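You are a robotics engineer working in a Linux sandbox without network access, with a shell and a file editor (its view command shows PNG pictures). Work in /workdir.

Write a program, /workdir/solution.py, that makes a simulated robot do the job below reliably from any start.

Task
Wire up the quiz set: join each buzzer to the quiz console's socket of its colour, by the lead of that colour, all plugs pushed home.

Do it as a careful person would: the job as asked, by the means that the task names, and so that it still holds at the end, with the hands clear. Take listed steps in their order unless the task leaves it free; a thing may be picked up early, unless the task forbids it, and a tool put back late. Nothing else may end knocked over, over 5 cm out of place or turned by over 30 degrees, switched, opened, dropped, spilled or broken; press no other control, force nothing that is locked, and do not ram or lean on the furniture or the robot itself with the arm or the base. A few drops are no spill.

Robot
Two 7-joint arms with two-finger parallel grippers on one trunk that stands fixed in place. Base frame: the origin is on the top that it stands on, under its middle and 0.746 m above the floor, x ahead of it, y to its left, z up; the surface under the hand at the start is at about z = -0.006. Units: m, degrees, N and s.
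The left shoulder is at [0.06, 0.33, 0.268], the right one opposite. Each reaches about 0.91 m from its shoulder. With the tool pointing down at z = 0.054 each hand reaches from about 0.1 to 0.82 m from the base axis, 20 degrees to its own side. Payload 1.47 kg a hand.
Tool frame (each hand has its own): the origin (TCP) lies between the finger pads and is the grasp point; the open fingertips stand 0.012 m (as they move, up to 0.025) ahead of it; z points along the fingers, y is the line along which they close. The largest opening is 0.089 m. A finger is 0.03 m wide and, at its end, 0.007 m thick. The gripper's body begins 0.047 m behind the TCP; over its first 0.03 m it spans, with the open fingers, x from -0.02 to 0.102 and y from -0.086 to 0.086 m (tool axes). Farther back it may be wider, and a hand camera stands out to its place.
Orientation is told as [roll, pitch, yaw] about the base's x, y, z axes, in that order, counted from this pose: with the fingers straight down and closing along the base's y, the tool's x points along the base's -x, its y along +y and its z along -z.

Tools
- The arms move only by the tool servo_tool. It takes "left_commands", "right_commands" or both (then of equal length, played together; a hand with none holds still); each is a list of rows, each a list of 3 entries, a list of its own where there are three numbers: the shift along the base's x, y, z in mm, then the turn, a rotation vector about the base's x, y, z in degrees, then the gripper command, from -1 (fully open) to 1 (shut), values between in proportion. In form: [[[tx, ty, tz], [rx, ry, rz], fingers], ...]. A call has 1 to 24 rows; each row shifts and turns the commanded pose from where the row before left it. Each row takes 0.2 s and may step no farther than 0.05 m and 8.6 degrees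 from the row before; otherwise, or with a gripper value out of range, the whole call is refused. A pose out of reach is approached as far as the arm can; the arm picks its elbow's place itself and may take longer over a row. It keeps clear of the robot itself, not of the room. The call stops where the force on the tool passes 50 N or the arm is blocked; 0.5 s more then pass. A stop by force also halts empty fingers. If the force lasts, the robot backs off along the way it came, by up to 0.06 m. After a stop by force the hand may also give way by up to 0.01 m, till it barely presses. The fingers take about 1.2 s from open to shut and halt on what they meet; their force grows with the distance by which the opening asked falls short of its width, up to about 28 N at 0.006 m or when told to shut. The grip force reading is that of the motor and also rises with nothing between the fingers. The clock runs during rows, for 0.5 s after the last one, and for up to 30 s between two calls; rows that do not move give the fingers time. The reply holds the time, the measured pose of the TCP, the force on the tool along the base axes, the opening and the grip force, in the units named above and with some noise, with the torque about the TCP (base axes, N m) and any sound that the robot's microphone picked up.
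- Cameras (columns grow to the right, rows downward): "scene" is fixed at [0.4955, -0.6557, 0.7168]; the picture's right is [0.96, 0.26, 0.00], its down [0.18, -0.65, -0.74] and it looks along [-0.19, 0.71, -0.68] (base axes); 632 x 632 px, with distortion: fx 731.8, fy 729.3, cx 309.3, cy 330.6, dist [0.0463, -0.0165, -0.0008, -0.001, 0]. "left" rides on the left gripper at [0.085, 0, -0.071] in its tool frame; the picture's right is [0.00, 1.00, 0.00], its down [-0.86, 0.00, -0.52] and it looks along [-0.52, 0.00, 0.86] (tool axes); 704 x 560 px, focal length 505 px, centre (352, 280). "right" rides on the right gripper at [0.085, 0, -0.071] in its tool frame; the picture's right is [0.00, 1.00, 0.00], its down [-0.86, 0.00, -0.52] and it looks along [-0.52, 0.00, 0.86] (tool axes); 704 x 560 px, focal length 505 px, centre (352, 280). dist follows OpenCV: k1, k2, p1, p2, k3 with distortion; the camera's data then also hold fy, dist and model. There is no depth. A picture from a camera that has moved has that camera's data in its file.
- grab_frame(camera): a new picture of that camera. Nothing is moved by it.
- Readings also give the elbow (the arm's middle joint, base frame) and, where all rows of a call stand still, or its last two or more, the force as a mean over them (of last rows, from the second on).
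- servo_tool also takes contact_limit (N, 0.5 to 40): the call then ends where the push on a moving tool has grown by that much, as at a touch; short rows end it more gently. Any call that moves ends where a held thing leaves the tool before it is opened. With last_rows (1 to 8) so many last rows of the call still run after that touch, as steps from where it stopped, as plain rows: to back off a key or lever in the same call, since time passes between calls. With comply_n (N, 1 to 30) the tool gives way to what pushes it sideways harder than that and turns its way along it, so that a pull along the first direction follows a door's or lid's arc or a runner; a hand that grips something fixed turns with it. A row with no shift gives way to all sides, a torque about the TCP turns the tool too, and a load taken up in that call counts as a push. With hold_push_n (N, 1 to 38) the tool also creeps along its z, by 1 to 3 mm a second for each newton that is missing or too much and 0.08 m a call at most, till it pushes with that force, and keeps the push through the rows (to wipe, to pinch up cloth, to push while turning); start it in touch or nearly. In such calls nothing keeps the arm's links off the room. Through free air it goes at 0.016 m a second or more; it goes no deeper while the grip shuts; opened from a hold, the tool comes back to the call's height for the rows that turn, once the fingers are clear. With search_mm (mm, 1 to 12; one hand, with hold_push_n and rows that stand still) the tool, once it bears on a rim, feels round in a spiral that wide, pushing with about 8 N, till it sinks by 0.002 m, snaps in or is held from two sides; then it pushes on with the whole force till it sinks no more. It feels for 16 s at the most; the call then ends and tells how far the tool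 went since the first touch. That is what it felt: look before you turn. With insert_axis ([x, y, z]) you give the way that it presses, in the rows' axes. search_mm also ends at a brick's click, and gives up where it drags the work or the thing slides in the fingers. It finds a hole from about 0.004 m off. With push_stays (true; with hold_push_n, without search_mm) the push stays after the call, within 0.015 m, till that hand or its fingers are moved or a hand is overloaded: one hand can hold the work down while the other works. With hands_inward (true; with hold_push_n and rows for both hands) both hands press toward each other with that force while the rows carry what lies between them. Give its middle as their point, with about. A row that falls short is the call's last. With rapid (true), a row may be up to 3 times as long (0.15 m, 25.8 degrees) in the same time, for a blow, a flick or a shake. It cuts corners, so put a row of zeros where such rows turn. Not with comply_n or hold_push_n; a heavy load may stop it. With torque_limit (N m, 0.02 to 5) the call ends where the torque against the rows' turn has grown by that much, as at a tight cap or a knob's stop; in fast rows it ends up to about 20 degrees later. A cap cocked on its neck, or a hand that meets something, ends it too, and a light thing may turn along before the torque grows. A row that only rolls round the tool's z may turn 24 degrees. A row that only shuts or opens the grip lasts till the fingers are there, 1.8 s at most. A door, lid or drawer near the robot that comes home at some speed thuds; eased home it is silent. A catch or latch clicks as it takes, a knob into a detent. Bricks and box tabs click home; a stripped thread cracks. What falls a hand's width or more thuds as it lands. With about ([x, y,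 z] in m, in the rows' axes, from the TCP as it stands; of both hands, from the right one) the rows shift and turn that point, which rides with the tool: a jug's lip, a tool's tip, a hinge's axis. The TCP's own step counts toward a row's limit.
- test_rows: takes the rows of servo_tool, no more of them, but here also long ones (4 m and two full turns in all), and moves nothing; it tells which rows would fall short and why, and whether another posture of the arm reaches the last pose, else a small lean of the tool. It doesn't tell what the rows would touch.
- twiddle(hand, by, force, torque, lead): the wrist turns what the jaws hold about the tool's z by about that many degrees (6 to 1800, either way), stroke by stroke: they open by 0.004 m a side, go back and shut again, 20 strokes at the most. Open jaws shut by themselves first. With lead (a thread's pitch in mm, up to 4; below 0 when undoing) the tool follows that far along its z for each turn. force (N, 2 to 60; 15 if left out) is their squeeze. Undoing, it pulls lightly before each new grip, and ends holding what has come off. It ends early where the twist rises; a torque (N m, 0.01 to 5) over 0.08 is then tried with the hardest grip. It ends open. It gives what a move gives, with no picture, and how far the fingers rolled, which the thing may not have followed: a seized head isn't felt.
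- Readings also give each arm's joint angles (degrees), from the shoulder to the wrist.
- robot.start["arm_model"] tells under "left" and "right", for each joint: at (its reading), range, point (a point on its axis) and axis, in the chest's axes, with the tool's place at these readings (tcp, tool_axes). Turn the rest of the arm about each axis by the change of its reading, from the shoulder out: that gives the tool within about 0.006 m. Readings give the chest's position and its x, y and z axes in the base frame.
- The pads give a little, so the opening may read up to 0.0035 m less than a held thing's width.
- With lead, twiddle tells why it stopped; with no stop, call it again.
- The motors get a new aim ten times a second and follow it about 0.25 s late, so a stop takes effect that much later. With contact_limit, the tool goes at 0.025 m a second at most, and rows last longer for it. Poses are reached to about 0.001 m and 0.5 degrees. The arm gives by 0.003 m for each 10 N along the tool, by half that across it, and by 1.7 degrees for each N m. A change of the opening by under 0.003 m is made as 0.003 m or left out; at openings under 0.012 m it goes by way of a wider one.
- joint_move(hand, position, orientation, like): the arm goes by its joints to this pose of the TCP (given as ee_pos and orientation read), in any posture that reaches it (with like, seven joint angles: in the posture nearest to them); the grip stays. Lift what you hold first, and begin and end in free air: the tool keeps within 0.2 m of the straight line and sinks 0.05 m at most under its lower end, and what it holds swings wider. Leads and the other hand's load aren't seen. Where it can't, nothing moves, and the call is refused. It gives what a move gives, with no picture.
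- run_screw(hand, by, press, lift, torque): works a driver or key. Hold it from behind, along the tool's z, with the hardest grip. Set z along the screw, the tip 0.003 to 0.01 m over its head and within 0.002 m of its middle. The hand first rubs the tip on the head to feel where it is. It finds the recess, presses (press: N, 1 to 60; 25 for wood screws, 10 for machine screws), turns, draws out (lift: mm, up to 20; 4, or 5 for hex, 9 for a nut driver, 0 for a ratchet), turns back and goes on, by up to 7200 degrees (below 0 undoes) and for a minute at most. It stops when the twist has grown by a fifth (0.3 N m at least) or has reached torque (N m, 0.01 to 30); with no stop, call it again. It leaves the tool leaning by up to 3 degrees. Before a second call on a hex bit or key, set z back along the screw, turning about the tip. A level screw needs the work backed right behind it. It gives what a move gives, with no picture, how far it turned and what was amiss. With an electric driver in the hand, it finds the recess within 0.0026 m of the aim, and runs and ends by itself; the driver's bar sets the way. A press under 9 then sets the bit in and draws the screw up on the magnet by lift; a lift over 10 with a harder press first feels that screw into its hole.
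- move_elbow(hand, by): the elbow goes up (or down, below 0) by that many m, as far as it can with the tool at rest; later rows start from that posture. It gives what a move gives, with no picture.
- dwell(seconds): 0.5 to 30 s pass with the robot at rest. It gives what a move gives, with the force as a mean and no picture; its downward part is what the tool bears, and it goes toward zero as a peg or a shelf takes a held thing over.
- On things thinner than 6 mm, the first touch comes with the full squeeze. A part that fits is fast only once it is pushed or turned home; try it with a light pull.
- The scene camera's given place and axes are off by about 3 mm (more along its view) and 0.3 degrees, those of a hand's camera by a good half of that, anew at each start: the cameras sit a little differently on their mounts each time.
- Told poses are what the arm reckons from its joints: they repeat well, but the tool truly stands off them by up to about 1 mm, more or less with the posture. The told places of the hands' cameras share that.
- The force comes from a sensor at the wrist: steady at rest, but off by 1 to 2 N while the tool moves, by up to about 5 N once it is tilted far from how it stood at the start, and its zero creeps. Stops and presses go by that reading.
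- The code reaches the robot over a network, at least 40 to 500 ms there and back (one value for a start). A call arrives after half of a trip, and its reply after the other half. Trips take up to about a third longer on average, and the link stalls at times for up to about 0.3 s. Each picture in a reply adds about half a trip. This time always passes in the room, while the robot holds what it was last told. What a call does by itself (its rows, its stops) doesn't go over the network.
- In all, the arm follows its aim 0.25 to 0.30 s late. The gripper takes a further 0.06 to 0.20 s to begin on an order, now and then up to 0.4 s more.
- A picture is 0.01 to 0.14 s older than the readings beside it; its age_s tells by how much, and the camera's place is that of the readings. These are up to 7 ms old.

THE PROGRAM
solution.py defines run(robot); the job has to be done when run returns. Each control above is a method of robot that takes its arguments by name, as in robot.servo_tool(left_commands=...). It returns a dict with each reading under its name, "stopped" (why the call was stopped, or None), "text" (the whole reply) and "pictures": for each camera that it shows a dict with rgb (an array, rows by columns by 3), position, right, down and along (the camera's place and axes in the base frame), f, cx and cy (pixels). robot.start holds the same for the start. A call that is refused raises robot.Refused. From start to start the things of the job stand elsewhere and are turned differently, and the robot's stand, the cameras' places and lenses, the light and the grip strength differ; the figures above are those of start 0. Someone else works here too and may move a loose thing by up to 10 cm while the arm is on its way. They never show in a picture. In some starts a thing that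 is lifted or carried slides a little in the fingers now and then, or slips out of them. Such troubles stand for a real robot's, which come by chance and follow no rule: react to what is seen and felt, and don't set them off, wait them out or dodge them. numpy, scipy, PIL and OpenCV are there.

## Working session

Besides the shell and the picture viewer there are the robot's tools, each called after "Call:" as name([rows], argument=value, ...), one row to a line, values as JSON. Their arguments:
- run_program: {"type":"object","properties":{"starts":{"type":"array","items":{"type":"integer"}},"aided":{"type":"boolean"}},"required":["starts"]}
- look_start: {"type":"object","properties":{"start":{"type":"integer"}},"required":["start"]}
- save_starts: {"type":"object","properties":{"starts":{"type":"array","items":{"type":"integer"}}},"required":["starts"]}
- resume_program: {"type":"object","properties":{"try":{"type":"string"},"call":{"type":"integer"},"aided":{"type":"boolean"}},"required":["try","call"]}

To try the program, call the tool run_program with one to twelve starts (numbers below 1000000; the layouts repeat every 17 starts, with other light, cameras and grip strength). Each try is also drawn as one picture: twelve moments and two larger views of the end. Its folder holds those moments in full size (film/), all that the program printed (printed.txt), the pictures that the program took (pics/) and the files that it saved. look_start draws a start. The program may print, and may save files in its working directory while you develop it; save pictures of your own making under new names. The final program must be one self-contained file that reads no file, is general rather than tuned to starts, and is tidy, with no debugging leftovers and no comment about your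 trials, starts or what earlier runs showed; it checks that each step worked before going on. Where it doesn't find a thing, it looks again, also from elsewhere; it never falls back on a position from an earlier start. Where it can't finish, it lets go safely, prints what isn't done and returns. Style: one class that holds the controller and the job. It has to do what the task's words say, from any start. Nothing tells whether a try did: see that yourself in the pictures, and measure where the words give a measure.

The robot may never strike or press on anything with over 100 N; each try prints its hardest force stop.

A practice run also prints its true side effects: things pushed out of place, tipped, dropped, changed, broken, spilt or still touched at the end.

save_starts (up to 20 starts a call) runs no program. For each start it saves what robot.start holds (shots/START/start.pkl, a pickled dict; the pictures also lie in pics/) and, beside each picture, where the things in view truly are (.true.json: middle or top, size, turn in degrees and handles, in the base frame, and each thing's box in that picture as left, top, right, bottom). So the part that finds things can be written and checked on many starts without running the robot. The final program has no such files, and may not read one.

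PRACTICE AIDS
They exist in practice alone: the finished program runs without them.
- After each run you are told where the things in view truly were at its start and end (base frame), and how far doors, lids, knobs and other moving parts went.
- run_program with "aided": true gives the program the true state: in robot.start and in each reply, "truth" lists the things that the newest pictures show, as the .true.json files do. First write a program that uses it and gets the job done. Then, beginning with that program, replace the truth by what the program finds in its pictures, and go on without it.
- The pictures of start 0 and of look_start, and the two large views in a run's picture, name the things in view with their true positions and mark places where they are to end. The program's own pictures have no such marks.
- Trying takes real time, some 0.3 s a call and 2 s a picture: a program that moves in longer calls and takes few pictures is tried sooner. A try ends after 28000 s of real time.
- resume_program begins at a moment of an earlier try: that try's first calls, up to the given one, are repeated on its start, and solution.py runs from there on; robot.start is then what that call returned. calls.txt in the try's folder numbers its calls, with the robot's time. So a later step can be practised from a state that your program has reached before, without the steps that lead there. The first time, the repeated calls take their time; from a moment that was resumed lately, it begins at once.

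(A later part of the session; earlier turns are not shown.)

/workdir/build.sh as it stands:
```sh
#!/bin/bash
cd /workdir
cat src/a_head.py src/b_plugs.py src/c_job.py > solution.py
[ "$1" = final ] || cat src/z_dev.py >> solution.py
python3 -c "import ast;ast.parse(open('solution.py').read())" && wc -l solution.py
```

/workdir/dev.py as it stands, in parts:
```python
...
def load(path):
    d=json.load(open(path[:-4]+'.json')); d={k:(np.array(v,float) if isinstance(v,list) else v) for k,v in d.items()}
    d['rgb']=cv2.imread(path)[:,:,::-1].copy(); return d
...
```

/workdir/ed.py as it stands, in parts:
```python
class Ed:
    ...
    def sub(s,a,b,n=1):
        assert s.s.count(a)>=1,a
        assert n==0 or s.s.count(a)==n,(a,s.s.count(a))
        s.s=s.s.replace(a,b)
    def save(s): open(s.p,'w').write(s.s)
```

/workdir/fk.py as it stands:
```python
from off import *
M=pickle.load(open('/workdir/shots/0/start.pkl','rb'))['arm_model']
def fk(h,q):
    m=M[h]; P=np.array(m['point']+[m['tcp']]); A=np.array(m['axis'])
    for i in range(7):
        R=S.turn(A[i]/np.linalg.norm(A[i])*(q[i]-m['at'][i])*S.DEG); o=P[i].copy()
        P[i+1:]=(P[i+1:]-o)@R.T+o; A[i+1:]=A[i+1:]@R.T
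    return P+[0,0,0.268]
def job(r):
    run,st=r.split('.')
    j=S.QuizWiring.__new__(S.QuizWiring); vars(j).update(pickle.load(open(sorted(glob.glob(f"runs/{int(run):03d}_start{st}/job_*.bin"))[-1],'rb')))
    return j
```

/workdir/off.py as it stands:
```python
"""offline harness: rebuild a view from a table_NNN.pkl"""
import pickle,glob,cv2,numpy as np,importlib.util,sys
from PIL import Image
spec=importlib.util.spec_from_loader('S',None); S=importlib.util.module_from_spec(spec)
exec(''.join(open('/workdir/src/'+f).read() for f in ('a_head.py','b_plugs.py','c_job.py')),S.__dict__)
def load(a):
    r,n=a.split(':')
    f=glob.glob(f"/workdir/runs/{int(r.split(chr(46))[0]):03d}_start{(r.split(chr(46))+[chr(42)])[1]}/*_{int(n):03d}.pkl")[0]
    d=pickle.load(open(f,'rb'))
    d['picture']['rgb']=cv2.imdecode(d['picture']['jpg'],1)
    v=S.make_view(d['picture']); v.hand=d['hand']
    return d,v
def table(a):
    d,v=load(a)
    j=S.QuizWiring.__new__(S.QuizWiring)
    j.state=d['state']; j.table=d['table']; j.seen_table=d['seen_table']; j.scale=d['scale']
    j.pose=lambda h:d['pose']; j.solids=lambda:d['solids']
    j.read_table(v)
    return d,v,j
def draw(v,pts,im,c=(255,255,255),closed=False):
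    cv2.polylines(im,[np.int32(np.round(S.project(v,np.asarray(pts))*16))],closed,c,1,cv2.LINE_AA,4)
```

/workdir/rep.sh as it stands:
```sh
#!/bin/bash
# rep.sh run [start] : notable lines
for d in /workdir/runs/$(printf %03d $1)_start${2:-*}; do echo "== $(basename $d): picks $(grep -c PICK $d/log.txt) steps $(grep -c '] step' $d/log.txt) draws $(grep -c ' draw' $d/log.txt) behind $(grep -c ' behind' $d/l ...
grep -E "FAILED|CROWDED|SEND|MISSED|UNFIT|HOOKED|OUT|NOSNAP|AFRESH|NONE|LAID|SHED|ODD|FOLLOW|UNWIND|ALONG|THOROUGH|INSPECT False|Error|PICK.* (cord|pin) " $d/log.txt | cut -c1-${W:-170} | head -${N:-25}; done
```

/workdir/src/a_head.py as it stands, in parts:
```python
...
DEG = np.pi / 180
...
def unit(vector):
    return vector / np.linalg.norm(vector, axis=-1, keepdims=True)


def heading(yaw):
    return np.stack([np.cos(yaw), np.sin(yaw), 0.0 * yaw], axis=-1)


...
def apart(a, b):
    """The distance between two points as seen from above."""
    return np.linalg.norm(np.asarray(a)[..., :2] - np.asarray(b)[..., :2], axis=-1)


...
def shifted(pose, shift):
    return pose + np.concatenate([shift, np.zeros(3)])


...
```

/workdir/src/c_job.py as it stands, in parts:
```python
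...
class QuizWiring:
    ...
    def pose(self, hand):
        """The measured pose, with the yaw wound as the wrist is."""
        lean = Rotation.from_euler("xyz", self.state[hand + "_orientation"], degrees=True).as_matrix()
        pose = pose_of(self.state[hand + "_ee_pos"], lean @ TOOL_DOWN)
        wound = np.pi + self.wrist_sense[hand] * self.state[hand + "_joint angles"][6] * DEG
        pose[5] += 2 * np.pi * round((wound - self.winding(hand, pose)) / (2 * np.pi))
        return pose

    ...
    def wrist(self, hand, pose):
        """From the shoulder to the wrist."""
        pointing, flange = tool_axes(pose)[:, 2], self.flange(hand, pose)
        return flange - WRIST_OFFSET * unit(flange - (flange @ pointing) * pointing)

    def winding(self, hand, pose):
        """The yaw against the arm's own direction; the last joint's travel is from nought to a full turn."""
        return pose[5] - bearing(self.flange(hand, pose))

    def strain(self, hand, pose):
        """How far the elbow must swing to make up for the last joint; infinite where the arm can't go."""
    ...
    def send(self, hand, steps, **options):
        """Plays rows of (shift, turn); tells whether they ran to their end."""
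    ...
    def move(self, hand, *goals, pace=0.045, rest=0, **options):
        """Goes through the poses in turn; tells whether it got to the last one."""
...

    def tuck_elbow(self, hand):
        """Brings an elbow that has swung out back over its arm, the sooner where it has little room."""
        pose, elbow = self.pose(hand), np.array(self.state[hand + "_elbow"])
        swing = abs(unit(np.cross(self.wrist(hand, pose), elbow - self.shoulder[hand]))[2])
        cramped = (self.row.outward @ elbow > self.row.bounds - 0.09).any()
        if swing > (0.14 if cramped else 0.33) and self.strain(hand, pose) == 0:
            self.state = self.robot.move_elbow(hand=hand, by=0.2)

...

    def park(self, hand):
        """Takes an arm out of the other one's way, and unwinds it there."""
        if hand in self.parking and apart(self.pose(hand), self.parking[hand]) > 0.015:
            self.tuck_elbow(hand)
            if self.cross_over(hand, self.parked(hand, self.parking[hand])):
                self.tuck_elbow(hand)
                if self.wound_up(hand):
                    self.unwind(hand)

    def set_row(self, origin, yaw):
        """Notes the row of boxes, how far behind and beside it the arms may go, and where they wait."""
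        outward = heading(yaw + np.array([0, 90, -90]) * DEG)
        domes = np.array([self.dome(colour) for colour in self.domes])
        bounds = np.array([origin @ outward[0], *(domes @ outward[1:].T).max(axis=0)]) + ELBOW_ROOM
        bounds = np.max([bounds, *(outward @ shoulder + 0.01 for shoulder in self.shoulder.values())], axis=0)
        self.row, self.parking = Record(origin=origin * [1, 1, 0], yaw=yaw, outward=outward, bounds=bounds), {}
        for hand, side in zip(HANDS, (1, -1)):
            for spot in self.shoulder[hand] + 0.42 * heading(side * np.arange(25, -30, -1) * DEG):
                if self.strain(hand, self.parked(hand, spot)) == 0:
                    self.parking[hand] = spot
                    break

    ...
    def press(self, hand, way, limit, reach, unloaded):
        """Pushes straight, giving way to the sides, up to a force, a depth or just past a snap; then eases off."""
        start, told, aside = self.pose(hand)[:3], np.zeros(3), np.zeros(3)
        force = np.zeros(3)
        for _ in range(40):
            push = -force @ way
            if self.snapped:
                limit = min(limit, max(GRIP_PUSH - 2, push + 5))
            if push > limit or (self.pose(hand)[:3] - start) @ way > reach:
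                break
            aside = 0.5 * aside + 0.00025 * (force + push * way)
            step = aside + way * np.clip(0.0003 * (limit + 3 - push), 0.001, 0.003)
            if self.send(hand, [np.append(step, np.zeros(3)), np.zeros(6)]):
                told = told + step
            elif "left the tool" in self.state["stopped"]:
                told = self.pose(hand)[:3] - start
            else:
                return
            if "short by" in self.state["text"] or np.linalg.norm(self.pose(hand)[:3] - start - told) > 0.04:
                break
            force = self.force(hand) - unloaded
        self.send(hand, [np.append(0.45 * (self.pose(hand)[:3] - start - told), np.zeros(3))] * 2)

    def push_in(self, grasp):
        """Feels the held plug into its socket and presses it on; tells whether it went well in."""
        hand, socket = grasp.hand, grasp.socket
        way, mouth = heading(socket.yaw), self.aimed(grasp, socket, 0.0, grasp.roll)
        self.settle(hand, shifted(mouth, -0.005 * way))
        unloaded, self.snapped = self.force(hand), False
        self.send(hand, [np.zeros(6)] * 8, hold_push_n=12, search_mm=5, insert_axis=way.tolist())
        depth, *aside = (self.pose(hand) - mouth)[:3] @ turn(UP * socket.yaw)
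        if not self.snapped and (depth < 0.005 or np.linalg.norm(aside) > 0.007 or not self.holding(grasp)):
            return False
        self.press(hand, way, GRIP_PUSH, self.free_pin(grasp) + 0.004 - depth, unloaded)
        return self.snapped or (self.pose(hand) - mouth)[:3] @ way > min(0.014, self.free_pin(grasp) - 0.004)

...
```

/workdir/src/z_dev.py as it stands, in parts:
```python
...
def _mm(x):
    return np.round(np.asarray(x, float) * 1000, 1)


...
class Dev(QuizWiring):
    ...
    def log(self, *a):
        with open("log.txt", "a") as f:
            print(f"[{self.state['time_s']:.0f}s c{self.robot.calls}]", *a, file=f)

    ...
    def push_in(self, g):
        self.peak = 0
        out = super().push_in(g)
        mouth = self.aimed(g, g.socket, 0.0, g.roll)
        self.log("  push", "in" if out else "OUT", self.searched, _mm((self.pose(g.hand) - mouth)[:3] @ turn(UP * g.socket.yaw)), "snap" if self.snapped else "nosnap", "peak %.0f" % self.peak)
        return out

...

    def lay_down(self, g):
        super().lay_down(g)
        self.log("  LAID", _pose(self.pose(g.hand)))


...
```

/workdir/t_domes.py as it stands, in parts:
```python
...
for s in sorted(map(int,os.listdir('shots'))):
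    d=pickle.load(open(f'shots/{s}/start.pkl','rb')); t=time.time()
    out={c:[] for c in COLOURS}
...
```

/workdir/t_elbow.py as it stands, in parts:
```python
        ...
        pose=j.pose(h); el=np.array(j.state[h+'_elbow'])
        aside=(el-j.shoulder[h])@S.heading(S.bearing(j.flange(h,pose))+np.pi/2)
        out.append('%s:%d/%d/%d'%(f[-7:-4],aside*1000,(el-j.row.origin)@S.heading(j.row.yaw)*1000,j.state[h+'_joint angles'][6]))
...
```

```bash
cd /workdir; cp -r src src_026; N=30 ./rep.sh 26 | grep -v -E "LAID|PICK#[0-9]+ ok|ALONG"
```

```text
== 026_start1013: picks 10 steps 10 draws 2 behind 3 surveys 1 [550s c312] END real 820
[251s c154]   UNWIND right [-158   14  136  126  -11   64 -131] [  22  -14  -44  126  -11   64 -131] (441,-507,234|0,0,295) (440,-507,234|0,0,295) None
== 026_start1014: picks 9 steps 13 draws 3 behind 3 surveys 1 [666s c305] END real 909
== 026_start1015: picks 10 steps 12 draws 2 behind 1 surveys 1 [545s c283] END real 873
== 026_start1016: picks 9 steps 14 draws 2 behind 3 surveys 1 [652s c315] END real 948
== 026_start1017: picks 12 steps 12 draws 5 behind 3 surveys 1 [715s c341] END real 1089
== 026_start1020: picks 12 steps 18 draws 3 behind 1 surveys 1 [692s c320] END real 1016
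[308s c155]   SEND left {'contact_limit': 5} LIMIT heard None F [ 3.2 -0.3 -0.4] w 0.0191
[437s c210]   UNWIND left [-151   15  130  126  -13   65  150] [ 25 -14 -47 126 -11  65 149] (440,508,234|0,0,345) (440,507,234|0,0,345) None
[555s c258] PICK#35 FAILED l blue pin (318,99,19|0,0,66) None o20 c2.6  dz 0.8 w 0.0
== 026_start1021: picks 10 steps 11 draws 3 behind 3 surveys 1 [663s c327] END real 1054
[2s c1]   SEND right {} the arm was blocked; the commanded pose is now the measured one heard None F [0.1 0.1 0.1] w 0.0888
[2s c1]   MISSED right (478,-286,234|0,0,326) at (415,-146,282|0,0,349) [  36  -15   -8  123   -2   72 -140] []
[13s c6]   SEND right {} the arm was blocked (forearm on something outside); the commanded pose heard None F [ 0.   0.4 -0.2] w 0.0888
[13s c6]   MISSED right (477,-279,234|0,0,327) at (421,-158,274|0,1,347) [  35  -14   -9  124   -2   71 -139] []
[17s c9]   SEND right {} the arm was blocked (forearm on something outside); the commanded pose heard None F [0.3 0.2 0. ] w 0.0888
[17s c9]   MISSED right (477,-279,234|0,0,327) at (432,-178,264|-1,1,344) [  33  -14  -10  125   -3   70 -139] []
[20s c12]   SEND right {} the arm was blocked (forearm on something outside); the commanded pose heard None F [-0.1  0.5 -0.2] w 0.0888
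[20s c12]   MISSED right (477,-279,235|0,0,327) at (446,-208,251|-1,1,338) [  31  -12  -12  126   -3   68 -138] []
[24s c15]   SEND right {} the arm was blocked (forearm on something outside); the commanded pose heard None F [-0.4  0.2  0.5] w 0.0888
[24s c15]   MISSED right (477,-279,235|0,0,327) at (462,-245,240|-1,1,332) [  28  -11  -15  126   -3   66 -138] []
[28s c18]   SEND right {} the arm was blocked; the commanded pose is now the measured one heard None F [ 0.  -0.2  0.5] w 0.0888
[28s c18]   MISSED right (477,-279,235|0,0,327) at (471,-265,233|0,1,329) [  27  -10  -16  126   -3   64 -137] []
[31s c21]   SEND right {} the arm was blocked (forearm on something outside); the commanded pose heard None F [-0.3  0.1  0.1] w 0.0888
[31s c21]   MISSED right (477,-279,235|0,0,327) at (473,-269,233|0,1,329) [  26  -10  -17  126   -3   64 -137] []
== 026_start1022: picks 8 steps 11 draws 2 behind 2 surveys 1 [522s c284] END real 843
== 026_start1024: picks 9 steps 12 draws 2 behind 2 surveys 1 [637s c286] END real 876
== 026_start1026: picks 15 steps 17 draws 5 behind 4 surveys 1 [812s c427] END real 1315
[308s c182]   SEND right {'contact_limit': 11} LIMIT heard None F [-3.5 -4.2 -0.9] w 0.0036
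[320s c187]   SEND right {'contact_limit': 5} LIMIT heard None F [-0.4  0.  -0.2] w 0.0196
== 026_start1035: picks 13 steps 17 draws 5 behind 2 surveys 1 [838s c369] END real 1265
[470s c231]   UNWIND right [-166   12  144  126   -8   64 -122] [  14  -12  -36  126   -8   64 -122] (441,-507,236|0,0,283) (441,-508,236|0,0,283) None
[672s c312]   SEND right {'contact_limit': 5} LIMIT heard None F [ 3.4  1.3 -2. ] w 0.02
[707s c325]   SEND left {'contact_limit': 11} LIMIT heard None F [ 4.4  0.7 -1.6] w 0.0135
[717s c327]   SEND left {'contact_limit': 11} LIMIT heard None F [ 3.4 -3.5 -2.5] w 0.0135
[803s c352]   push in ODD the force on the tool passed its limit at 65 N (the readings are from after the stop); the [28.8 -1.2  0.8] snap peak 25
== 026_start1036: picks 10 steps 13 draws 1 behind 3 surveys 1 [601s c318] END real 944
```

```bash
cd /workdir && grep -E "^\[(6[4-9][0-9]|7[0-9][0-9]|8[0-9][0-9])s" runs/026_start1035/log.txt | cut -c1-220; sed -n 340,353p runs/026_start1035/calls.txt; echo; head -32 runs/026_start1021/log.txt | cut -c1-200 | tail -18; for r in runs/024_start1004 runs/022_start103 runs/026_start1026 runs/024_start1009; do grep -m1 sockets $r/log.txt; done
```

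```text
[640s c299]  look#39 r r(0.444,-0.074;-3|2.1)
[640s c299] step r red cord (392,-72,20|0,0,368) None 2.90
[643s c301]  look#40 r r(0.444,-0.074;-3|1.9)
[654s c306] PICK#40 ok r red cord (392,-72,20|0,0,369) None o20 c2.8  dz 0.4 w 4.0
[658s c307]   draw 55.9
[672s c312]   SEND right {'contact_limit': 5} LIMIT heard None F [ 3.4  1.3 -2. ] w 0.02
[682s c314]   LAID (411,-101,235|0,0,377)
[684s c316]  look#41 r r(0.389,-0.126;-7|2.2)
[684s c316] step l red barrel (369,-123,20|0,0,-7) buzzer 1.23
[693s c319]  look#42 l r(0.390,-0.125;-7|2.0)
[702s c324] PICK#42 ok l red barrel (370,-122,20|0,0,-7) ('buzzer', 0) o26 c1.0  dz 0.3 w 13.5
[707s c325]   SEND left {'contact_limit': 11} LIMIT heard None F [ 4.4  0.7 -1.6] w 0.0135
[709s c326]   draw 17.6
[717s c327]   SEND left {'contact_limit': 11} LIMIT heard None F [ 3.4 -3.5 -2.5] w 0.0135
[739s c332]   LAID (410,-266,165|0,0,5)
[742s c334]  look#43 l r(0.431,-0.269;-24|2.0)
[742s c334] step l red barrel (413,-261,20|0,0,-24) buzzer 1.71
[744s c336]  look#44 l r(0.431,-0.270;-24|1.9)
[754s c341] PICK#44 ok l red barrel (413,-262,20|0,0,-24) ('buzzer', -7) o26 c1.7  dz 0.7 w 13.5
[786s c344]   grip#45 ok  prior [-19.6   0.9  23.6] fit [-19.3   0.8  24.3] 3.2 F0
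[803s c352]   push in ODD the force on the tool passed its limit at 65 N (the readings are from after the stop); the [28.8 -1.2  0.8] snap peak 25
[818s c358]   seat#46 blue buzzer 0.4
[820s c360]   seat#47 green buzzer 0.1
[828s c363]   seat#48 green console 0.3
[828s c363]   seat#48 blue console 0.1
[828s c363]   seat#48 red console 1.3
[828s c363]   seat#48 yellow console -0.1
[831s c365]   seat#49 yellow buzzer -0.0
[834s c367]   seat#50 red buzzer 0.3
[834s c367] INSPECT True
[838s c369]   tuck left 0.26 -> 0.19 
[838s c369] END real 1265
340 752.0 s servo_tool
341 753.7 s servo_tool
342 777.6 s servo_tool
343 785.8 s servo_tool
344 786.0 s grab_frame
345 788.6 s servo_tool
346 789.8 s servo_tool
347 796.6 s servo_tool
348 797.9 s servo_tool
349 799.1 s servo_tool
350 800.3 s servo_tool
351 801.5 s servo_tool
352 802.7 s servo_tool
353 805.0 s servo_tool

[33s c23] sockets: n 8 scale 0.998 table {'left': -4.7} row yaw -84.8 {'left': [440.0, 507.0], 'right': [477.0, -279.0]}
[33s c23]     sock ('green', 'buzzer') {'l': [245.8, -112.3, 23.2]} yaw -84.9 r 13.29
[33s c23]     sock ('blue', 'buzzer') {'l': [111.1, -124.6, 22.7]} yaw -85.0 r 13.36
[33s c23]     sock ('red', 'console') {'l': [468.5, -94.6, 23.4]} yaw -84.8 r 13.30
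[33s c23]     sock ('yellow', 'console') {'l': [515.2, -90.4, 23.5]} yaw -84.8 r 13.23
[33s c23]     sock ('green', 'console') {'l': [374.8, -103.1, 23.1]} yaw -84.8 r 13.25
[33s c23]     sock ('blue', 'console') {'l': [421.6, -98.9, 23.2]} yaw -84.8 r 13.31
[33s c23]     sock ('red', 'buzzer') {'l': [778.6, -67.0, 23.4]} yaw -84.8 r 13.27
[33s c23]     sock ('yellow', 'buzzer') {'l': [644.3, -79.1, 23.1]} yaw -84.8 r 13.26
[33s c23] survey 
[36s c25]  look#9 l r(0.512,0.014;-66|1.9) r(0.448,-0.014;-68|1.9) y(0.667,0.116;-84|2.3) y(0.758,0.036;-82|2.3)
[40s c27]  look#10 l r(0.511,0.014;-66|2.1) r(0.447,-0.014;-68|2.0) y(0.667,0.117;-84|2.4) g(0.177,0.039;-128|1.9) b(0.330,-0.023;-61|2.1) b(0.383,0.013;-66|2.1)
[44s c29]  look#11 l r(0.444,-0.014;-70|1.8) g(0.177,0.040;-129|2.1) g(0.135,0.027;-92|2.0) b(0.331,-0.022;-59|2.1) b(0.384,0.014;-66|2.1)
[44s c29] step r red barrel (437,4,21|0,0,290) console 0.69
[57s c36]  look#14 r r(0.510,0.011;-66|2.1) r(0.445,-0.017;-68|2.0) b(0.329,-0.025;-61|2.2) b(0.383,0.011;-63|2.1)
[66s c41] PICK#14 ok r red barrel (438,1,20|0,0,292) ('console', 0) o26 c0.6  dz -0.1 w 13.9
[76s c43]   grip#15 ok  prior [-20.    0.   18.9] fit [-20.4  -2.6  18.9] 0.1 F0
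[95s c54]   push in it sank [18.8 -0.2  0.8] nosnap peak 25
[24s c18] sockets: n 8 scale 1.001 table {'left': -2.7} row yaw -84.8 {'left': [440.0, 508.0], 'right': [478.0, -286.0]}
[32s c19] sockets: n 8 scale 1.003 table {'right': -5.4, 'left': -3.3} row yaw -84.4 {'left': [441.0, 508.0], 'right': [478.0, -286.0]}
[16s c14] sockets: n 8 scale 1.019 table {'right': -4.9} row yaw -95.2 {'left': [441.0, 508.0], 'right': [477.0, -381.0]}
[23s c16] sockets: n 8 scale 1.016 table {'right': -1.6} row yaw -95.0 {'left': [441.0, 508.0], 'right': [477.0, -381.0]}
```

View /workdir/runs/026_start1021/film.png

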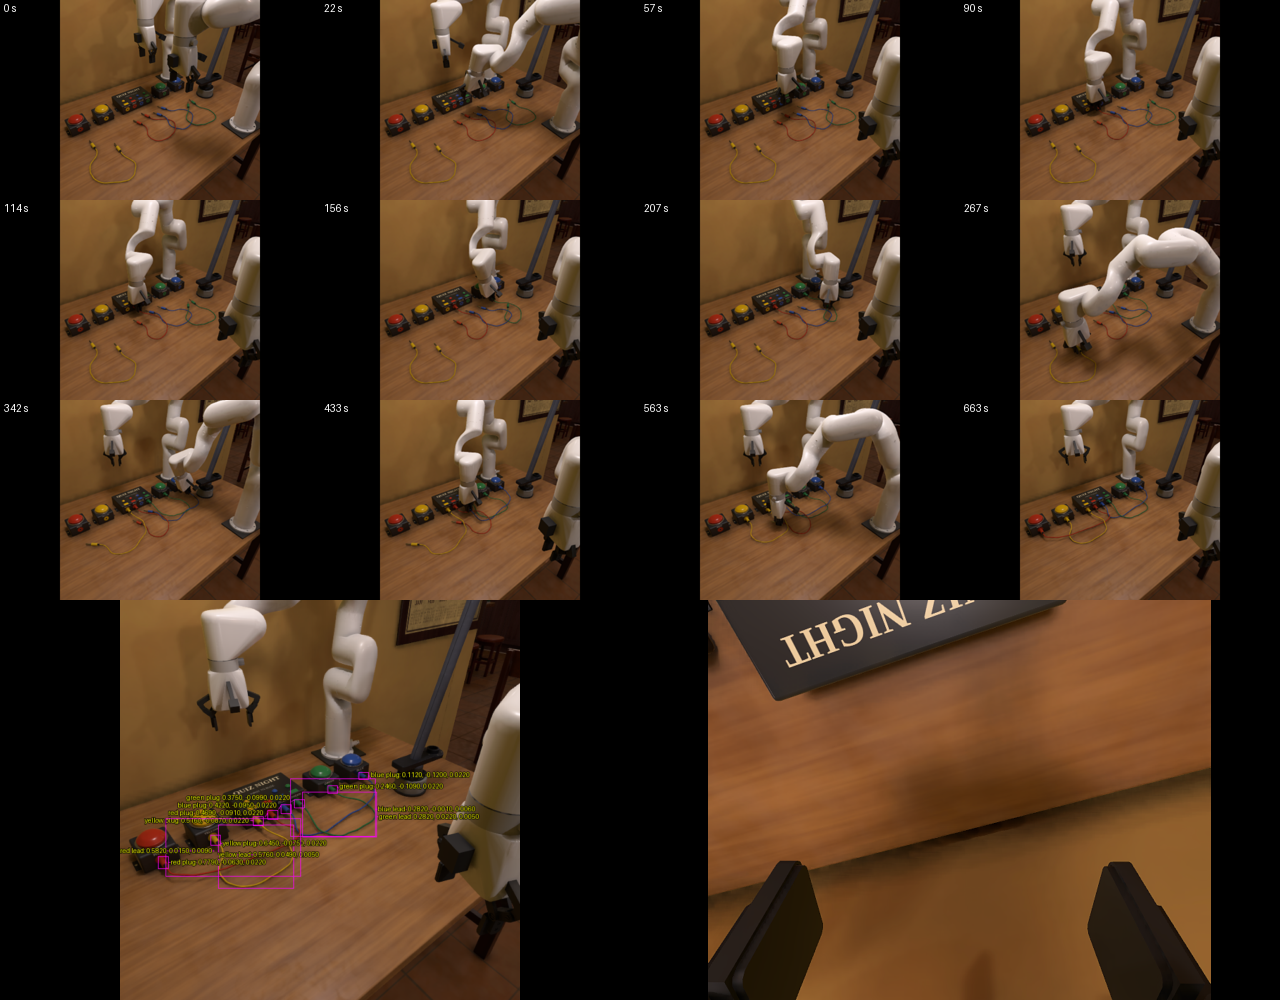

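```bash
cd /workdir && cat t_elbow.py | head -30; python3 - <<'E'
from fk import *
np.set_printoptions(precision=3,suppress=True,linewidth=200)
j=job('26.1021'); out=j.row.outward[0]; o=j.row.origin
print('shoulder',(j.shoulder['right']-o)@out,'bound',j.row.bounds[0]-o@out)
def rep(q):
    P=fk('right',q); w=P[4]-P[0]
    return np.round(q).astype(int),'elbow %.3f j3pt %.3f wrist %.3f swing %.3f'%((P[3]-o)@out,(P[2]-o)@out,(P[4]-o)@out,S.unit(np.cross(w,P[3]-P[0]))[2]),P[7]
for q in ([36,-15,-8,123,-2,72,-140],[33,-14,-10,125,-3,70,-139],[28,-11,-15,126,-3,66,-138],[26,-10,-17,126,-3,64,-137]): print('blk',*rep(q))
for s in (1,18,35):
    d=pickle.load(open(f'shots/{s}/start.pkl','rb')); print('start',s,*rep(d['right_joint angles']), d['right_elbow'])
for r in ('026_start1021','024_start1004','022_start103'):
    seen=[]
    for f in sorted(glob.glob(f'runs/{r}/*_*.pkl'),key=lambda f:f[-7:]):
        d=pickle.load(open(f,'rb')); q=d['state']['right_joint angles']
        if (fk('right',q)[3]-o)@out>0.185 and (not seen or np.abs(np.array(q)-seen[-1]).max()>2):
            seen.append(q); print(r,f[-7:-4],*rep(q))
E
```

```text
from off import *
for r in sys.argv[1:]:
    run,st=r.split('.')
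    d0=f"runs/{int(run):03d}_start{st}"
    j=S.QuizWiring.__new__(S.QuizWiring); vars(j).update(pickle.load(open(sorted(glob.glob(d0+'/job_*.bin'))[-1],'rb')))
    out=[];last=None
    for f in sorted(glob.glob(d0+'/*.pkl'),key=lambda f:f[-7:]):
        d=pickle.load(open(f,'rb')); j.state=d['state']; h='right'
        if d['hand']!=h: continue
        pose=j.pose(h); el=np.array(j.state[h+'_elbow'])
        aside=(el-j.shoulder[h])@S.heading(S.bearing(j.flange(h,pose))+np.pi/2)
        out.append('%s:%d/%d/%d'%(f[-7:-4],aside*1000,(el-j.row.origin)@S.heading(j.row.yaw)*1000,j.state[h+'_joint angles'][6]))
    print(r,'shoulder behind',int((j.shoulder['right']-j.row.origin)@S.heading(j.row.yaw)*1000),' '.join(out))
shoulder 0.1975979764133202 bound 0.21
blk [  36  -15   -8  123   -2   72 -140] elbow 0.217 j3pt 0.236 wrist 0.079 swing -0.036 [ 0.417 -0.147  0.285]
blk [  33  -14  -10  125   -3   70 -139] elbow 0.215 j3pt 0.231 wrist 0.105 swing -0.042 [ 0.431 -0.182  0.265]
blk [  28  -11  -15  126   -3   66 -138] elbow 0.212 j3pt 0.219 wrist 0.160 swing -0.050 [ 0.461 -0.244  0.24 ]
blk [  26  -10  -17  126   -3   64 -137] elbow 0.212 j3pt 0.216 wrist 0.184 swing -0.051 [ 0.474 -0.271  0.235]
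start 1 [  36  -16    0  114    0   82 -144] elbow 0.212 j3pt 0.239 wrist 0.031 swing -0.000 [ 0.38  -0.094  0.348] [0.037, -0.3469, 0.5639]
start 18 [  32  -12   -7  124   -2   67 -154] elbow 0.207 j3pt 0.225 wrist 0.085 swing -0.025 [ 0.436 -0.156  0.258] [0.056, -0.34, 0.5662]
start 35 [  36  -10   -9  123   -2   68 -152] elbow 0.206 j3pt 0.225 wrist 0.076 swing -0.029 [ 0.439 -0.145  0.26 ] [0.063, -0.3379, 0.566]
026_start1021 009 [  26  -10  -17  126   -3   64 -137] elbow 0.212 j3pt 0.215 wrist 0.180 swing -0.049 [ 0.473 -0.268  0.233]
026_start1021 025 [ 12 -10  -4 126  -1  63 -55] elbow 0.201 j3pt 0.203 wrist 0.187 swing -0.013 [ 0.477 -0.279  0.235]
026_start1021 030 [ 33 -13  13 142   4  51 -52] elbow 0.196 j3pt 0.230 wrist -0.003 swing 0.050 [ 0.321 -0.058  0.164]
026_start1021 033 [ 12 -10  -5 126  -1  63 -57] elbow 0.201 j3pt 0.203 wrist 0.188 swing -0.014 [ 0.476 -0.28   0.233]
026_start1021 044 [  8 -10  -1 126   0  63 -70] elbow 0.198 j3pt 0.200 wrist 0.186 swing -0.003 [ 0.477 -0.278  0.234]
024_start1004 009 [  12  -10   -6  126   -1   63 -139] elbow 0.202 j3pt 0.203 wrist 0.194 swing -0.017 [ 0.477 -0.286  0.233]
024_start1004 028 [ -3  -9   8 126   2  64 -50] elbow 0.190 j3pt 0.191 wrist 0.191 swing 0.024 [ 0.477 -0.286  0.234]
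024_start1004 040 [ -8 -10  14 126   2  63 -75] elbow 0.185 j3pt 0.186 wrist 0.190 swing 0.041 [ 0.478 -0.287  0.234]
022_start103 007 [  8 -10  -2 126   0  63 -53] elbow 0.199 j3pt 0.200 wrist 0.194 swing -0.006 [ 0.478 -0.286  0.234]
022_start103 016 [ 27 -14  17 150  18  54 -63] elbow 0.191 j3pt 0.224 wrist 0.018 swing 0.071 [ 0.256 -0.087  0.115]
022_start103 021 [  8  -9  -2 126   0  64 -57] elbow 0.199 j3pt 0.200 wrist 0.194 swing -0.005 [ 0.478 -0.286  0.233]
022_start103 034 [  5  -9   2 126   0  63 -58] elbow 0.196 j3pt 0.197 wrist 0.191 swing 0.004 [ 0.478 -0.286  0.233]
022_start103 045 [ -1 -10   7 126   1  63 -71] elbow 0.192 j3pt 0.192 wrist 0.191 swing 0.020 [ 0.478 -0.286  0.235]
```

```bash
cd /workdir && cat runs/0{19,20,22,23,24,26}_*/log.txt | grep -c " push "; grep -H " push .*\(ODD\|OUT\)" runs/0{19,20,22,23,24,26}_*/log.txt | cut -c1-220; cat > solution.py <<'E'
import numpy as np, pickle
def run(robot):
    print({k:v for k,v in robot.start.items() if k.startswith('left')})
    from PIL import Image
    Image.fromarray(robot.grab_frame(camera='left')['pictures']['left']['rgb']).save('before.png')
    yaw=YAW
    r=robot.servo_tool(left_commands=[[[0,0,0],[0,0,0],1.0]]*8,hold_push_n=12,search_mm=5,insert_axis=[float(np.cos(yaw)),float(np.sin(yaw)),0.0])
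    print(r['text'][:900])
    Image.fromarray(robot.grab_frame(camera='left')['pictures']['left']['rgb']).save('after.png')
E
python3 - <<'E'
from fk import *
j=job('26.1035'); s=j.sockets['red','buzzer']; print(s.yaw/S.DEG,s.seen, j.seen_table,j.felt_table)
t=open('solution.py').read().replace('YAW',repr(float(s.yaw))); open('solution.py','w').write(t)
E
```

```text
433
runs/026_start1035/log.txt:[803s c352]   push in ODD the force on the tool passed its limit at 65 N (the readings are from after the stop); the [28.8 -1.2  0.8] snap peak 25
5.722547454827643 {'left': array([0.44242089, 0.31550271, 0.01707433])} {'right': np.float64(-0.0026609503536019555), 'left': np.float64(-0.010114405764309532)} {'right': np.float64(-0.0052), 'left': np.float64(-0.0052)}
```

Call:
resume_program(try="026_start1035", call=346)

```text
start 1035: the program ran to its end; ended at 797 s after 3 calls; force stops 1, the hardest at 61 N; side effects: quiz red lead a is still touched; picture: runs/027_start1035/film.png
truly, at the start (base frame, m): yellow lead middle [0.262, 0.358, -0.003]; yellow plug middle [0.348, 0.29, 0.001], turned -120.0 degrees; yellow plug middle [0.38, 0.289, 0.001], turned -124.0 degrees; red lead middle [0.332, 0.051, -0.003]; red plug middle [0.443, -0.076, 0.001], turned -127.0 degrees; red plug middle [0.416, 0.025, 0.001], turned -149.0 degrees; blue lead middle [0.252, -0.158, -0.003]; blue plug middle [0.325, -0.086, 0.001], turned -72.0 degrees; blue plug middle [0.389, -0.105, 0.001], turned -55.0 degrees; green lead middle [0.255, -0.372, -0.003]; green plug middle [0.319, -0.329, 0.001], turned -101.0 degrees; green plug middle [0.411, -0.336, 0.001], turned -67.0 degrees
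truly, at the end (base frame, m): yellow lead middle [0.378, 0.053, 0.026]; yellow plug middle [0.462, 0.049, 0.022], turned -84.0 degrees; yellow plug middle [0.448, 0.179, 0.022], turned -84.0 degrees; red lead middle [0.38, 0.111, 0.019]; red plug middle [0.434, 0.313, 0.022], turned -84.0 degrees; red plug middle [0.467, 0.003, 0.022], turned -84.0 degrees; blue lead middle [0.39, -0.162, 0.016]; blue plug middle [0.471, -0.043, 0.022], turned -84.0 degrees; blue plug middle [0.501, -0.353, 0.022], turned -85.0 degrees; green lead middle [0.386, -0.185, 0.009]; green plug middle [0.487, -0.219, 0.022], turned -84.0 degrees; green plug middle [0.476, -0.089, 0.022], turned -84.0 degrees
{'left_ee_pos': [0.3892, 0.3118, 0.0402], 'left_orientation': [-7.0, -2.9, 6.4], 'left_contact_force': [-0.1, 0.2, -0.4], 'left_ft_torque': [-0.12, -0.01, 0.02], 'left_grip_width': 0.0135, 'left_grip_force': 27.6, 'left_joint angles': [56.4, -8.0, -58.2, 160.9, 0.0, 19.8, -175.5], 'left_elbow': [0.09, 0.3658, 0.5619], "left joints allow a turn about the tool's z of": [50.0, -360.0]}
time_s: 796.2
left_ee_pos: [0.4236, 0.3143, 0.0392]
left_orientation: [-6.7, 0.3, 6.3]
left_contact_force: [-3.2, -0.8, -0.3]
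left_mean force: [-5.83, -0.32, 0.06]
left_ft_torque: [-0.14, 0.06, -0.03]
left_grip_width: 0.0135
left_grip_force: 27.9
left_joint angles: [105.3, -9.4, -107.7, 151.3, -5.1, 25.8, -171.8]
left_elbow: [0.125, 0.3779, 0.5549]
right_ee_pos: [0.4404, -0.5072, 0.2344]
right_orientation: [0.0, 0.0, -64.8]
right_contact_force: [-0.2, 0.2, 0.2]
right_mean force: [-0.03, 0.4, 0.27]
right_ft_torque: [-0.01, -0.05, 0.0]
right_grip_width: 0.0887
right_grip_force: 0.0
right_joint angles: [11.3, -11.7, -34.1, 126.2, -7.2, 63.7, -134.3]
right_elbow: [0.049, -0.362, 0.5639]
left joints allow a turn about the tool's z of: [40.0, -360.0]
the left tool went since the first touch: [0.0293, 0.0021, -0.0001]
chest position: [0.0, 0.0001, 0.2678]
chest axes: [[1.0, -0.0001, 0.0], [0.00
```

```bash
cd /workdir && ./build.sh dev && python3 - <<'E'
from fk import *
np.set_printoptions(precision=3,suppress=True,linewidth=200)
n=0
for r in sorted(glob.glob('runs/02[346]_start*')):
    j=job(r[5:8]+'.'+r.split('start')[1])
    for f in sorted(glob.glob(f'{r}/grip_*.pkl')):
        d=pickle.load(open(f,'rb')); h=d['hand']; j.state=d['state']; q=d['state'][h+'_joint angles']; n+=1
        p=d['pose']; w=j.winding(h,p)/S.DEG
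        if abs(q[6])>167 or abs(w-180)>167:
            way=S.heading(d['socket'][1]); el=np.array(j.state[h+'_elbow'])
            print(r[5:],f[-7:-4],h[0],np.round(q).astype(int),'wind %.0f roll %.0f D %.2f swing %.2f strain %.0f'%(w,p[3:5]@way[:2]/S.DEG,S.apart(p,j.shoulder[h]),S.unit(np.cross(j.wrist(h,p),el-j.shoulder[h]))[2],j.strain(h,p)/S.DEG))
print(n)
E
```

```text
1905 solution.py
023_start109 036 l [ -79   20   81  150  -38   33 -148] wind 4 roll -0 D 0.36 swing 0.36 strain 6
023_start110 024 r [ 110   -7 -109  150  -13   28 -173] wind 363 roll 0 D 0.36 swing -0.12 strain 13
023_start110 031 l [-44 -14  43 164  21  27 166] wind 360 roll -0 D 0.29 swing -0.16 strain 10
023_start111 023 r [-50 -10  60 159  18  33 175] wind -9 roll -0 D 0.30 swing 0.16 strain 19
023_start112 016 r [  26   -5  -28  159   -4   25 -176] wind 359 roll 0 D 0.33 swing -0.04 strain 9
023_start112 039 l [  56   -5  -60  157  -10   26 -175] wind -3 roll -0 D 0.33 swing 0.09 strain 13
023_start113 023 l [-68 -14  90 154  30  29 176] wind 377 roll 0 D 0.34 swing -0.26 strain 27
023_start113 031 r [  37   -1  -32  156   -2   25 -175] wind 356 roll -0 D 0.34 swing -0.01 strain 6
023_start113 039 l [  60   -9  -70  158  -19   26 -172] wind -6 roll -0 D 0.33 swing 0.16 strain 16
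023_start114 021 l [ -95   18   92  153  -36   32 -152] wind 2 roll 0 D 0.34 swing 0.32 strain 8
023_start114 036 r [  47   -6  -54  157  -10   27 -176] wind 363 roll 0 D 0.33 swing -0.09 strain 13
023_start115 025 l [  24   -9  -30  163  -11   25 -170] wind 2 roll 0 D 0.30 swing 0.08 strain 8
023_start115 027 r [ 103   -6 -103  152  -14   27 -173] wind 363 roll 0 D 0.36 swing -0.12 strain 13
023_start116 018 l [-100   -7  112  151   15   27  172] wind 363 roll 0 D 0.36 swing -0.13 strain 13
023_start116 022 l [-72 -33 104 142  52  42 165] wind 382 roll 0 D 0.39 swing -0.56 strain 32
023_start117 016 r [  31    3  -14  150    1   27 -170] wind 349 roll -0 D 0.37 swing 0.01 strain 0
023_start117 018 r [-110  -12  109  149   24   29  152] wind 10 roll 0 D 0.37 swing 0.22 strain 0
023_start117 026 l [-63 -27  93 151  59  39 166] wind 387 roll -7 D 0.35 swing -0.48 strain 37
023_start117 039 l [  37   -9  -35  163  -13   25 -161] wind 10 roll 0 D 0.30 swing 0.09 strain 0
023_start118 025 r [  36   -3  -34  158   -4   25 -176] wind 359 roll 0 D 0.33 swing -0.04 strain 9
023_start118 042 l [  66  -26  -88  159  -26   29 -175] wind -15 roll -14 D 0.31 swing 0.45 strain 25
023_start122 034 l [  39  -11  -44  164  -19   26 -170] wind -4 roll 0 D 0.30 swing 0.14 strain 14
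023_start122 041 r [  23  -16  -28  169  -18   26 -166] wind 358 roll 0 D 0.27 swing -0.13 strain 8
024_start1003 025 l [  98  -30  -98  147  -50   40 -142] wind 2 roll 0 D 0.36 swing 0.51 strain 8
024_start1003 040 r [-76 -18  97 151  35  32 174] wind -19 roll -0 D 0.35 swing 0.32 strain 29
024_start1005 018 r [  24    0  -11  154    0   26 -172] wind 352 roll -0 D 0.35 swing -0.00 strain 2
024_start1005 039 r [  80  -15  -94  152  -31   30 -171] wind 374 roll -0 D 0.35 swing -0.28 strain 24
024_start1006 035 l [  49  -14  -56  163  -26   27 -165] wind -3 roll 0 D 0.30 swing 0.20 strain 13
024_start1006 040 r [  25  -17  -31  170  -20   26 -165] wind 358 roll -0 D 0.26 swing -0.14 strain 8
024_start1007 029 r [-72 -13  76 158  27  28 164] wind -3 roll -0 D 0.32 swing 0.22 strain 13
024_start1008 016 l [-46  -6  56 156  11  28 174] wind 362 roll -0 D 0.34 swing -0.09 strain 12
024_start1008 031 l [  30    0   -3  152   15   26 -172] wind 18 roll -7 D 0.36 swing -0.01 strain 0
024_start1010 029 l [ 103  -19 -101  149  -35   32 -150] wind 4 roll -0 D 0.36 swing 0.34 strain 6
024_start1011 023 r [ 108   -6 -106  151  -12   28 -174] wind 362 roll 0 D 0.36 swing -0.11 strain 12
024_start1011 028 r [  87   10  -61  147   17   30 -174] wind 342 roll 0 D 0.38 swing 0.16 strain 0
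024_start1011 034 l [-20 -11  16 165   7  26 176] wind 361 roll -0 D 0.29 swing -0.05 strain 11
024_start1012 032 r [-63 -21  92 151  49  41 169] wind -24 roll 6 D 0.34 swing 0.39 strain 34
024_start1012 038 r [  21  -10  -15  165   -5   24 -166] wind 350 roll 0 D 0.29 swing -0.04 strain 0
024_start1018 015 r [  22    4   -6  149    1   27 -170] wind 350 roll -0 D 0.37 swing 0.01 strain 0
024_start1018 017 r [-111  -12  110  148   23   29  153] wind 10 roll -0 D 0.37 swing 0.22 strain 0
024_start1018 043 l [  14   -9  -10  164   -4   25 -168] wind 10 roll -0 D 0.30 swing 0.03 strain 0
024_start1019 025 r [  53   -3  -51  157   -5   25 -175] wind 359 roll 0 D 0.33 swing -0.04 strain 9
024_start1019 032 l [  25   -6  -32  161   -8   24 -176] wind -2 roll 0 D 0.31 swing 0.06 strain 12
026_start1013 016 r [  23   -5  -24  159   -4   25 -176] wind 359 roll 0 D 0.32 swing -0.03 strain 9
026_start1013 034 l [  51   -6  -55  158  -10   26 -175] wind -2 roll -0 D 0.33 swing 0.08 strain 12
026_start1014 022 l [-70 -14  91 154  30  30 176] wind 377 roll 0 D 0.34 swing -0.26 strain 27
026_start1014 029 r [  89  -28  -91  153  -50   38 -140] wind 356 roll 0 D 0.34 swing -0.49 strain 6
026_start1014 035 l [  64  -10  -74  157  -20   27 -172] wind -6 roll -0 D 0.33 swing 0.17 strain 16
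026_start1015 030 l [  49   -2  -47  154   -3   27 -175] wind 2 roll -0 D 0.35 swing 0.03 strain 8
026_start1015 035 r [  53   -6  -59  156  -11   27 -176] wind 363 roll -0 D 0.34 swing -0.09 strain 13
026_start1016 020 r [  65    6  -41  149    8   27 -167] wind 342 roll -0 D 0.37 swing 0.07 strain 0
026_start1016 024 l [  17   -8  -22  163   -8   24 -174] wind 1 roll 0 D 0.30 swing 0.05 strain 9
026_start1016 026 r [ 106   -6 -106  152  -13   28 -173] wind 362 roll -0 D 0.36 swing -0.11 strain 12
026_start1017 020 l [-99  -7 112 152  14  26 173] wind 363 roll -0 D 0.36 swing -0.12 strain 13
026_start1017 023 l [-70 -33 104 142  52  42 165] wind 383 roll 0 D 0.39 swing -0.56 strain 33
026_start1020 022 l [  97  -29  -98  148  -49   39 -143] wind 2 roll 0 D 0.37 swing 0.50 strain 8
026_start1022 019 r [  33    0  -20  154    0   26 -170] wind 351 roll -0 D 0.35 swing 0.00 strain 1
026_start1022 021 r [  79  -11  -92  153  -24   28 -175] wind 372 roll -0 D 0.35 swing -0.20 strain 22
026_start1022 032 l [   9   -9    0  165    0   24 -167] wind 13 roll -0 D 0.29 swing 0.00 strain 0
026_start1024 024 r [-48  -6  48 159  11  24 175] wind -3 roll 0 D 0.32 swing 0.08 strain 13
026_start1035 015 r [  24    3   -8  150    0   27 -170] wind 349 roll -0 D 0.37 swing 0.01 strain 0
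026_start1035 018 r [-109  -12  108  149   24   29  152] wind 10 roll -0 D 0.37 swing 0.21 strain 0
026_start1035 033 l [-63 -26  93 151  59  38 166] wind 387 roll -7 D 0.35 swing -0.47 strain 37
026_start1035 045 l [  45  -10  -48  163   -1   24 -175] wind 3 roll -7 D 0.31 swing 0.13 strain 7
026_start1036 028 r [  27   -3  -25  158   -3   25 -176] wind 359 roll 0 D 0.33 swing -0.03 strain 9
026_start1036 041 l [  31   -7  -38  161   -9   24 -176] wind -3 roll -0 D 0.31 swing 0.07 strain 13
289
```

```bash
cd /workdir && cat > solution.py <<'E'
import numpy as np
def run(robot):
    yaw=np.radians(5.7225); way=np.array([np.cos(yaw),np.sin(yaw),0]); p0=np.array(robot.start['left_ee_pos']); aside=np.zeros(3)
    for i in range(26):
        r=robot.servo_tool(left_commands=[[(2*way+aside).tolist(),[0,0,0],1.0],[[0,0,0],[0,0,0],1.0]])
        f=np.array(r['left_contact_force']); aside=0.5*aside+0.25*(f-(f@way)*way)
        print(i,np.round((np.array(r['left_ee_pos'])-p0)@way*1000,1),f,np.round(r['left_joint angles']).astype(int),r.get('heard'),r['stopped'],[l[:80] for l in r['text'].splitlines() if 'short' in l])
        if -f@way>26: break
E
```

```text
(no output)
```

Call:
resume_program(try="026_start1035", call=346)

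```text
start 1035: the program ran to its end; ended at 818 s after 23 calls; force stops 0; side effects: quiz red lead a is still touched; picture: runs/028_start1035/film.png
truly, at the start (base frame, m): yellow lead middle [0.262, 0.358, -0.003]; yellow plug middle [0.348, 0.29, 0.001], turned -120.0 degrees; yellow plug middle [0.38, 0.289, 0.001], turned -124.0 degrees; red lead middle [0.332, 0.051, -0.003]; red plug middle [0.443, -0.076, 0.001], turned -127.0 degrees; red plug middle [0.416, 0.025, 0.001], turned -149.0 degrees; blue lead middle [0.252, -0.158, -0.003]; blue plug middle [0.325, -0.086, 0.001], turned -72.0 degrees; blue plug middle [0.389, -0.105, 0.001], turned -55.0 degrees; green lead middle [0.255, -0.372, -0.003]; green plug middle [0.319, -0.329, 0.001], turned -101.0 degrees; green plug middle [0.411, -0.336, 0.001], turned -67.0 degrees
truly, at the end (base frame, m): yellow lead middle [0.378, 0.053, 0.025]; yellow plug middle [0.462, 0.049, 0.022], turned -84.0 degrees; yellow plug middle [0.448, 0.179, 0.022], turned -84.0 degrees; red lead middle [0.379, 0.111, 0.019]; red plug middle [0.434, 0.313, 0.022], turned -84.0 degrees; red plug middle [0.467, 0.003, 0.022], turned -84.0 degrees; blue lead middle [0.389, -0.162, 0.016]; blue plug middle [0.471, -0.043, 0.022], turned -84.0 degrees; blue plug middle [0.501, -0.353, 0.022], turned -85.0 degrees; green lead middle [0.386, -0.185, 0.009]; green plug middle [0.487, -0.219, 0.022], turned -84.0 degrees; green plug middle [0.476, -0.089, 0.022], turned -84.0 degrees
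0 2.6 [-0.1  0.1 -0.3] [  58   -7  -59  160    1   20 -176] None None []
1 3.8 [ 0.2  0.1 -0.4] [  59   -7  -61  160    1   20 -176] None None []
2 5.3 [-1.7 -1.2  0.7] [  62   -7  -64  160    1   20 -176] None None []
3 8.1 [ 0.2 -1.5 -1. ] [  64   -7  -66  159    1   20 -177] None None []
4 10.6 [ 0.4 -1.  -0.6] [  67   -7  -69  159    1   20 -176] None None []
5 12.0 [-0.6  0.3 -0.5] [  69   -7  -70  159    1   20 -176] None None []
6 13.3 [-3.8 -0.8  2.6] [  72   -7  -73  158    1   20 -176] None None []
7 14.4 [-7.3  0.8  5.6] [  74   -7  -76  158    0   20 -176] None None []
8 15.0 [-2.9 -0.4 -5.4] [  77   -8  -79  158   -2   21 -174] None None []
9 18.1 [-3.4 -0.8 -3.4] [  81   -8  -83  157   -2   21 -174] None None []
10 20.2 [-4.9  0.  -0.9] [  83   -8  -85  157   -3   21 -174] None None []
11 20.6 [-18.4   0.8  17.6] [  85   -8  -87  156   -4   21 -173] None None []
12 20.7 [-2.8 -2.4 -9.3] [  85   -9  -88  156   -6   22 -171] None None []
13 22.3 [-9.  -1.2 -3.8] [  86  -10  -90  156   -8   22 -170] None None []
14 25.0 [-10.   -0.8  -0.2] [  89  -10  -92  155  -10   22 -169] None None []
15 26.4 [-17.5   1.   10.5] [  90  -11  -94  155  -12   22 -167] None None []
16 27.5 [-7.9 -2.6 -6.4] [  91  -12  -95  154  -14   23 -166] None None []
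17 29.6 [-9.9 -2.3 -2.7] [  92  -13  -97  154  -16   23 -164] None None []
18 31.5 [-14.6  -1.    3.5] [  93  -14  -98  154  -18   23 -163] snap None []
19 31.6 [-16.9  -0.6   4.2] [  93  -15  -98  153  -20   24 -161] None None []
20 31.7 [-19.5  -1.3   2.9] [  92  -16  -98  153  -22   25 -160] None None []
21 31.8 [-23.   -1.5   2.3] [  92  -17  -98  152  -25   26 -158] None None []
22 31.9 [-26.1  -2.6   1.9] [  93  -18  -98  152  -25   26 -158] None None []
```

```bash
cd /workdir && python3 - <<'E'
from ed import Ed
e=Ed('c_job.py')
e.sub('''        self.send(hand, [np.zeros(6)] * 8, hold_push_n=12, search_mm=5, insert_axis=way.tolist())
''','''        self.move(hand, shifted(mouth, 0.01 * way), pace=0.002, contact_limit=5)
        if (self.pose(hand) - mouth)[:3] @ way < 0.006:
            self.send(hand, [np.zeros(6)] * 8, hold_push_n=10, search_mm=5, insert_axis=way.tolist())
''')
e.sub('''np.clip(0.0003 * (limit + 3 - push), 0.001, 0.003)''','''np.clip(0.0003 * (limit + 3 - push), 0.001, 0.0025)''')
e.sub('''        """Notes the row of boxes, how far behind and beside it the arms may go, and where they wait."""
''','''        """Notes the row of boxes, how far behind and beside it the arms may go, and where they wait.

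        An arm with little room waits farther out: its upper arm then stands upright, so its elbow can't swing aside.
        """
''')
e.sub('''            for spot in self.shoulder[hand] + 0.42 * heading(side * np.arange(25, -30, -1) * DEG):
''','''            reach = 0.48 if self.cramped(self.shoulder[hand]) else 0.42
            for spot in self.shoulder[hand] + reach * heading(side * np.arange(25, -30, -1) * DEG):
''')
e.sub('''        cramped = (self.row.outward @ elbow > self.row.bounds - 0.09).any()
        if swing > (0.14 if cramped else 0.33)''','''        if swing > (0.14 if self.cramped(elbow) else 0.33)''')
e.sub('''    def tuck_elbow(self, hand):''','''    def cramped(self, point):
        return (self.row.outward @ point > self.row.bounds - 0.09).any()

    def tuck_elbow(self, hand):''')
e.save()
e=Ed('z_dev.py')
e.sub('''        self.peak = 0
        out = super().push_in(g)''','''        self.peak, self.searched = 0, "direct"
        out = super().push_in(g)''')
e.sub('''    def lay_down(self, g):''','''    def park(self, hand):
        calls = self.robot.calls
        super().park(hand)
        if calls != self.robot.calls and self.cramped(self.shoulder[hand]):
            self.log("  parked", hand, np.round(self.state[hand + "_joint angles"]).astype(int), _mm((self.row.outward @ self.state[hand + "_elbow"] - self.row.bounds).max()))

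    def lay_down(self, g):''')
e.save()
E
./build.sh final; awk 'length>120{print FNR": "$0}' solution.py; ./build.sh dev; python3 - <<'E'
from fk import *
for r in sorted(glob.glob('runs/02[46]_start*')):
    j=job(r[5:8]+'.'+r.split('start')[1]); d=pickle.load(open(sorted(glob.glob(r+'/seat_*'))[-1],'rb')); j.state=d['state']
    old={h:p[:2].round(2) for h,p in j.parking.items()}; j.set_row(j.console.origin,j.console.yaw)
    new={h:p[:2].round(2) for h,p in j.parking.items()}
    if str(old)!=str(new): print(r,int(r[-4:])%17,old,new)
E
```

```text
1683 solution.py
1919 solution.py
runs/024_start1004 1 {'left': array([0.44, 0.51]), 'right': array([ 0.48, -0.29])} {'left': array([0.44, 0.51]), 'right': array([ 0.54, -0.28])}
runs/024_start1009 6 {'left': array([0.44, 0.51]), 'right': array([ 0.48, -0.38])} {'left': array([0.5 , 0.53]), 'right': array([ 0.54, -0.39])}
runs/024_start1011 8 {'left': array([0.44, 0.51]), 'right': array([ 0.44, -0.5 ])} {'left': array([0.44, 0.51]), 'right': array([ 0.45, -0.49])}
runs/026_start1021 1 {'left': array([0.44, 0.51]), 'right': array([ 0.48, -0.28])} {'left': array([0.44, 0.51]), 'right': array([ 0.54, -0.28])}
runs/026_start1026 6 {'left': array([0.44, 0.51]), 'right': array([ 0.48, -0.38])} {'left': array([0.5 , 0.53]), 'right': array([ 0.54, -0.39])}
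```

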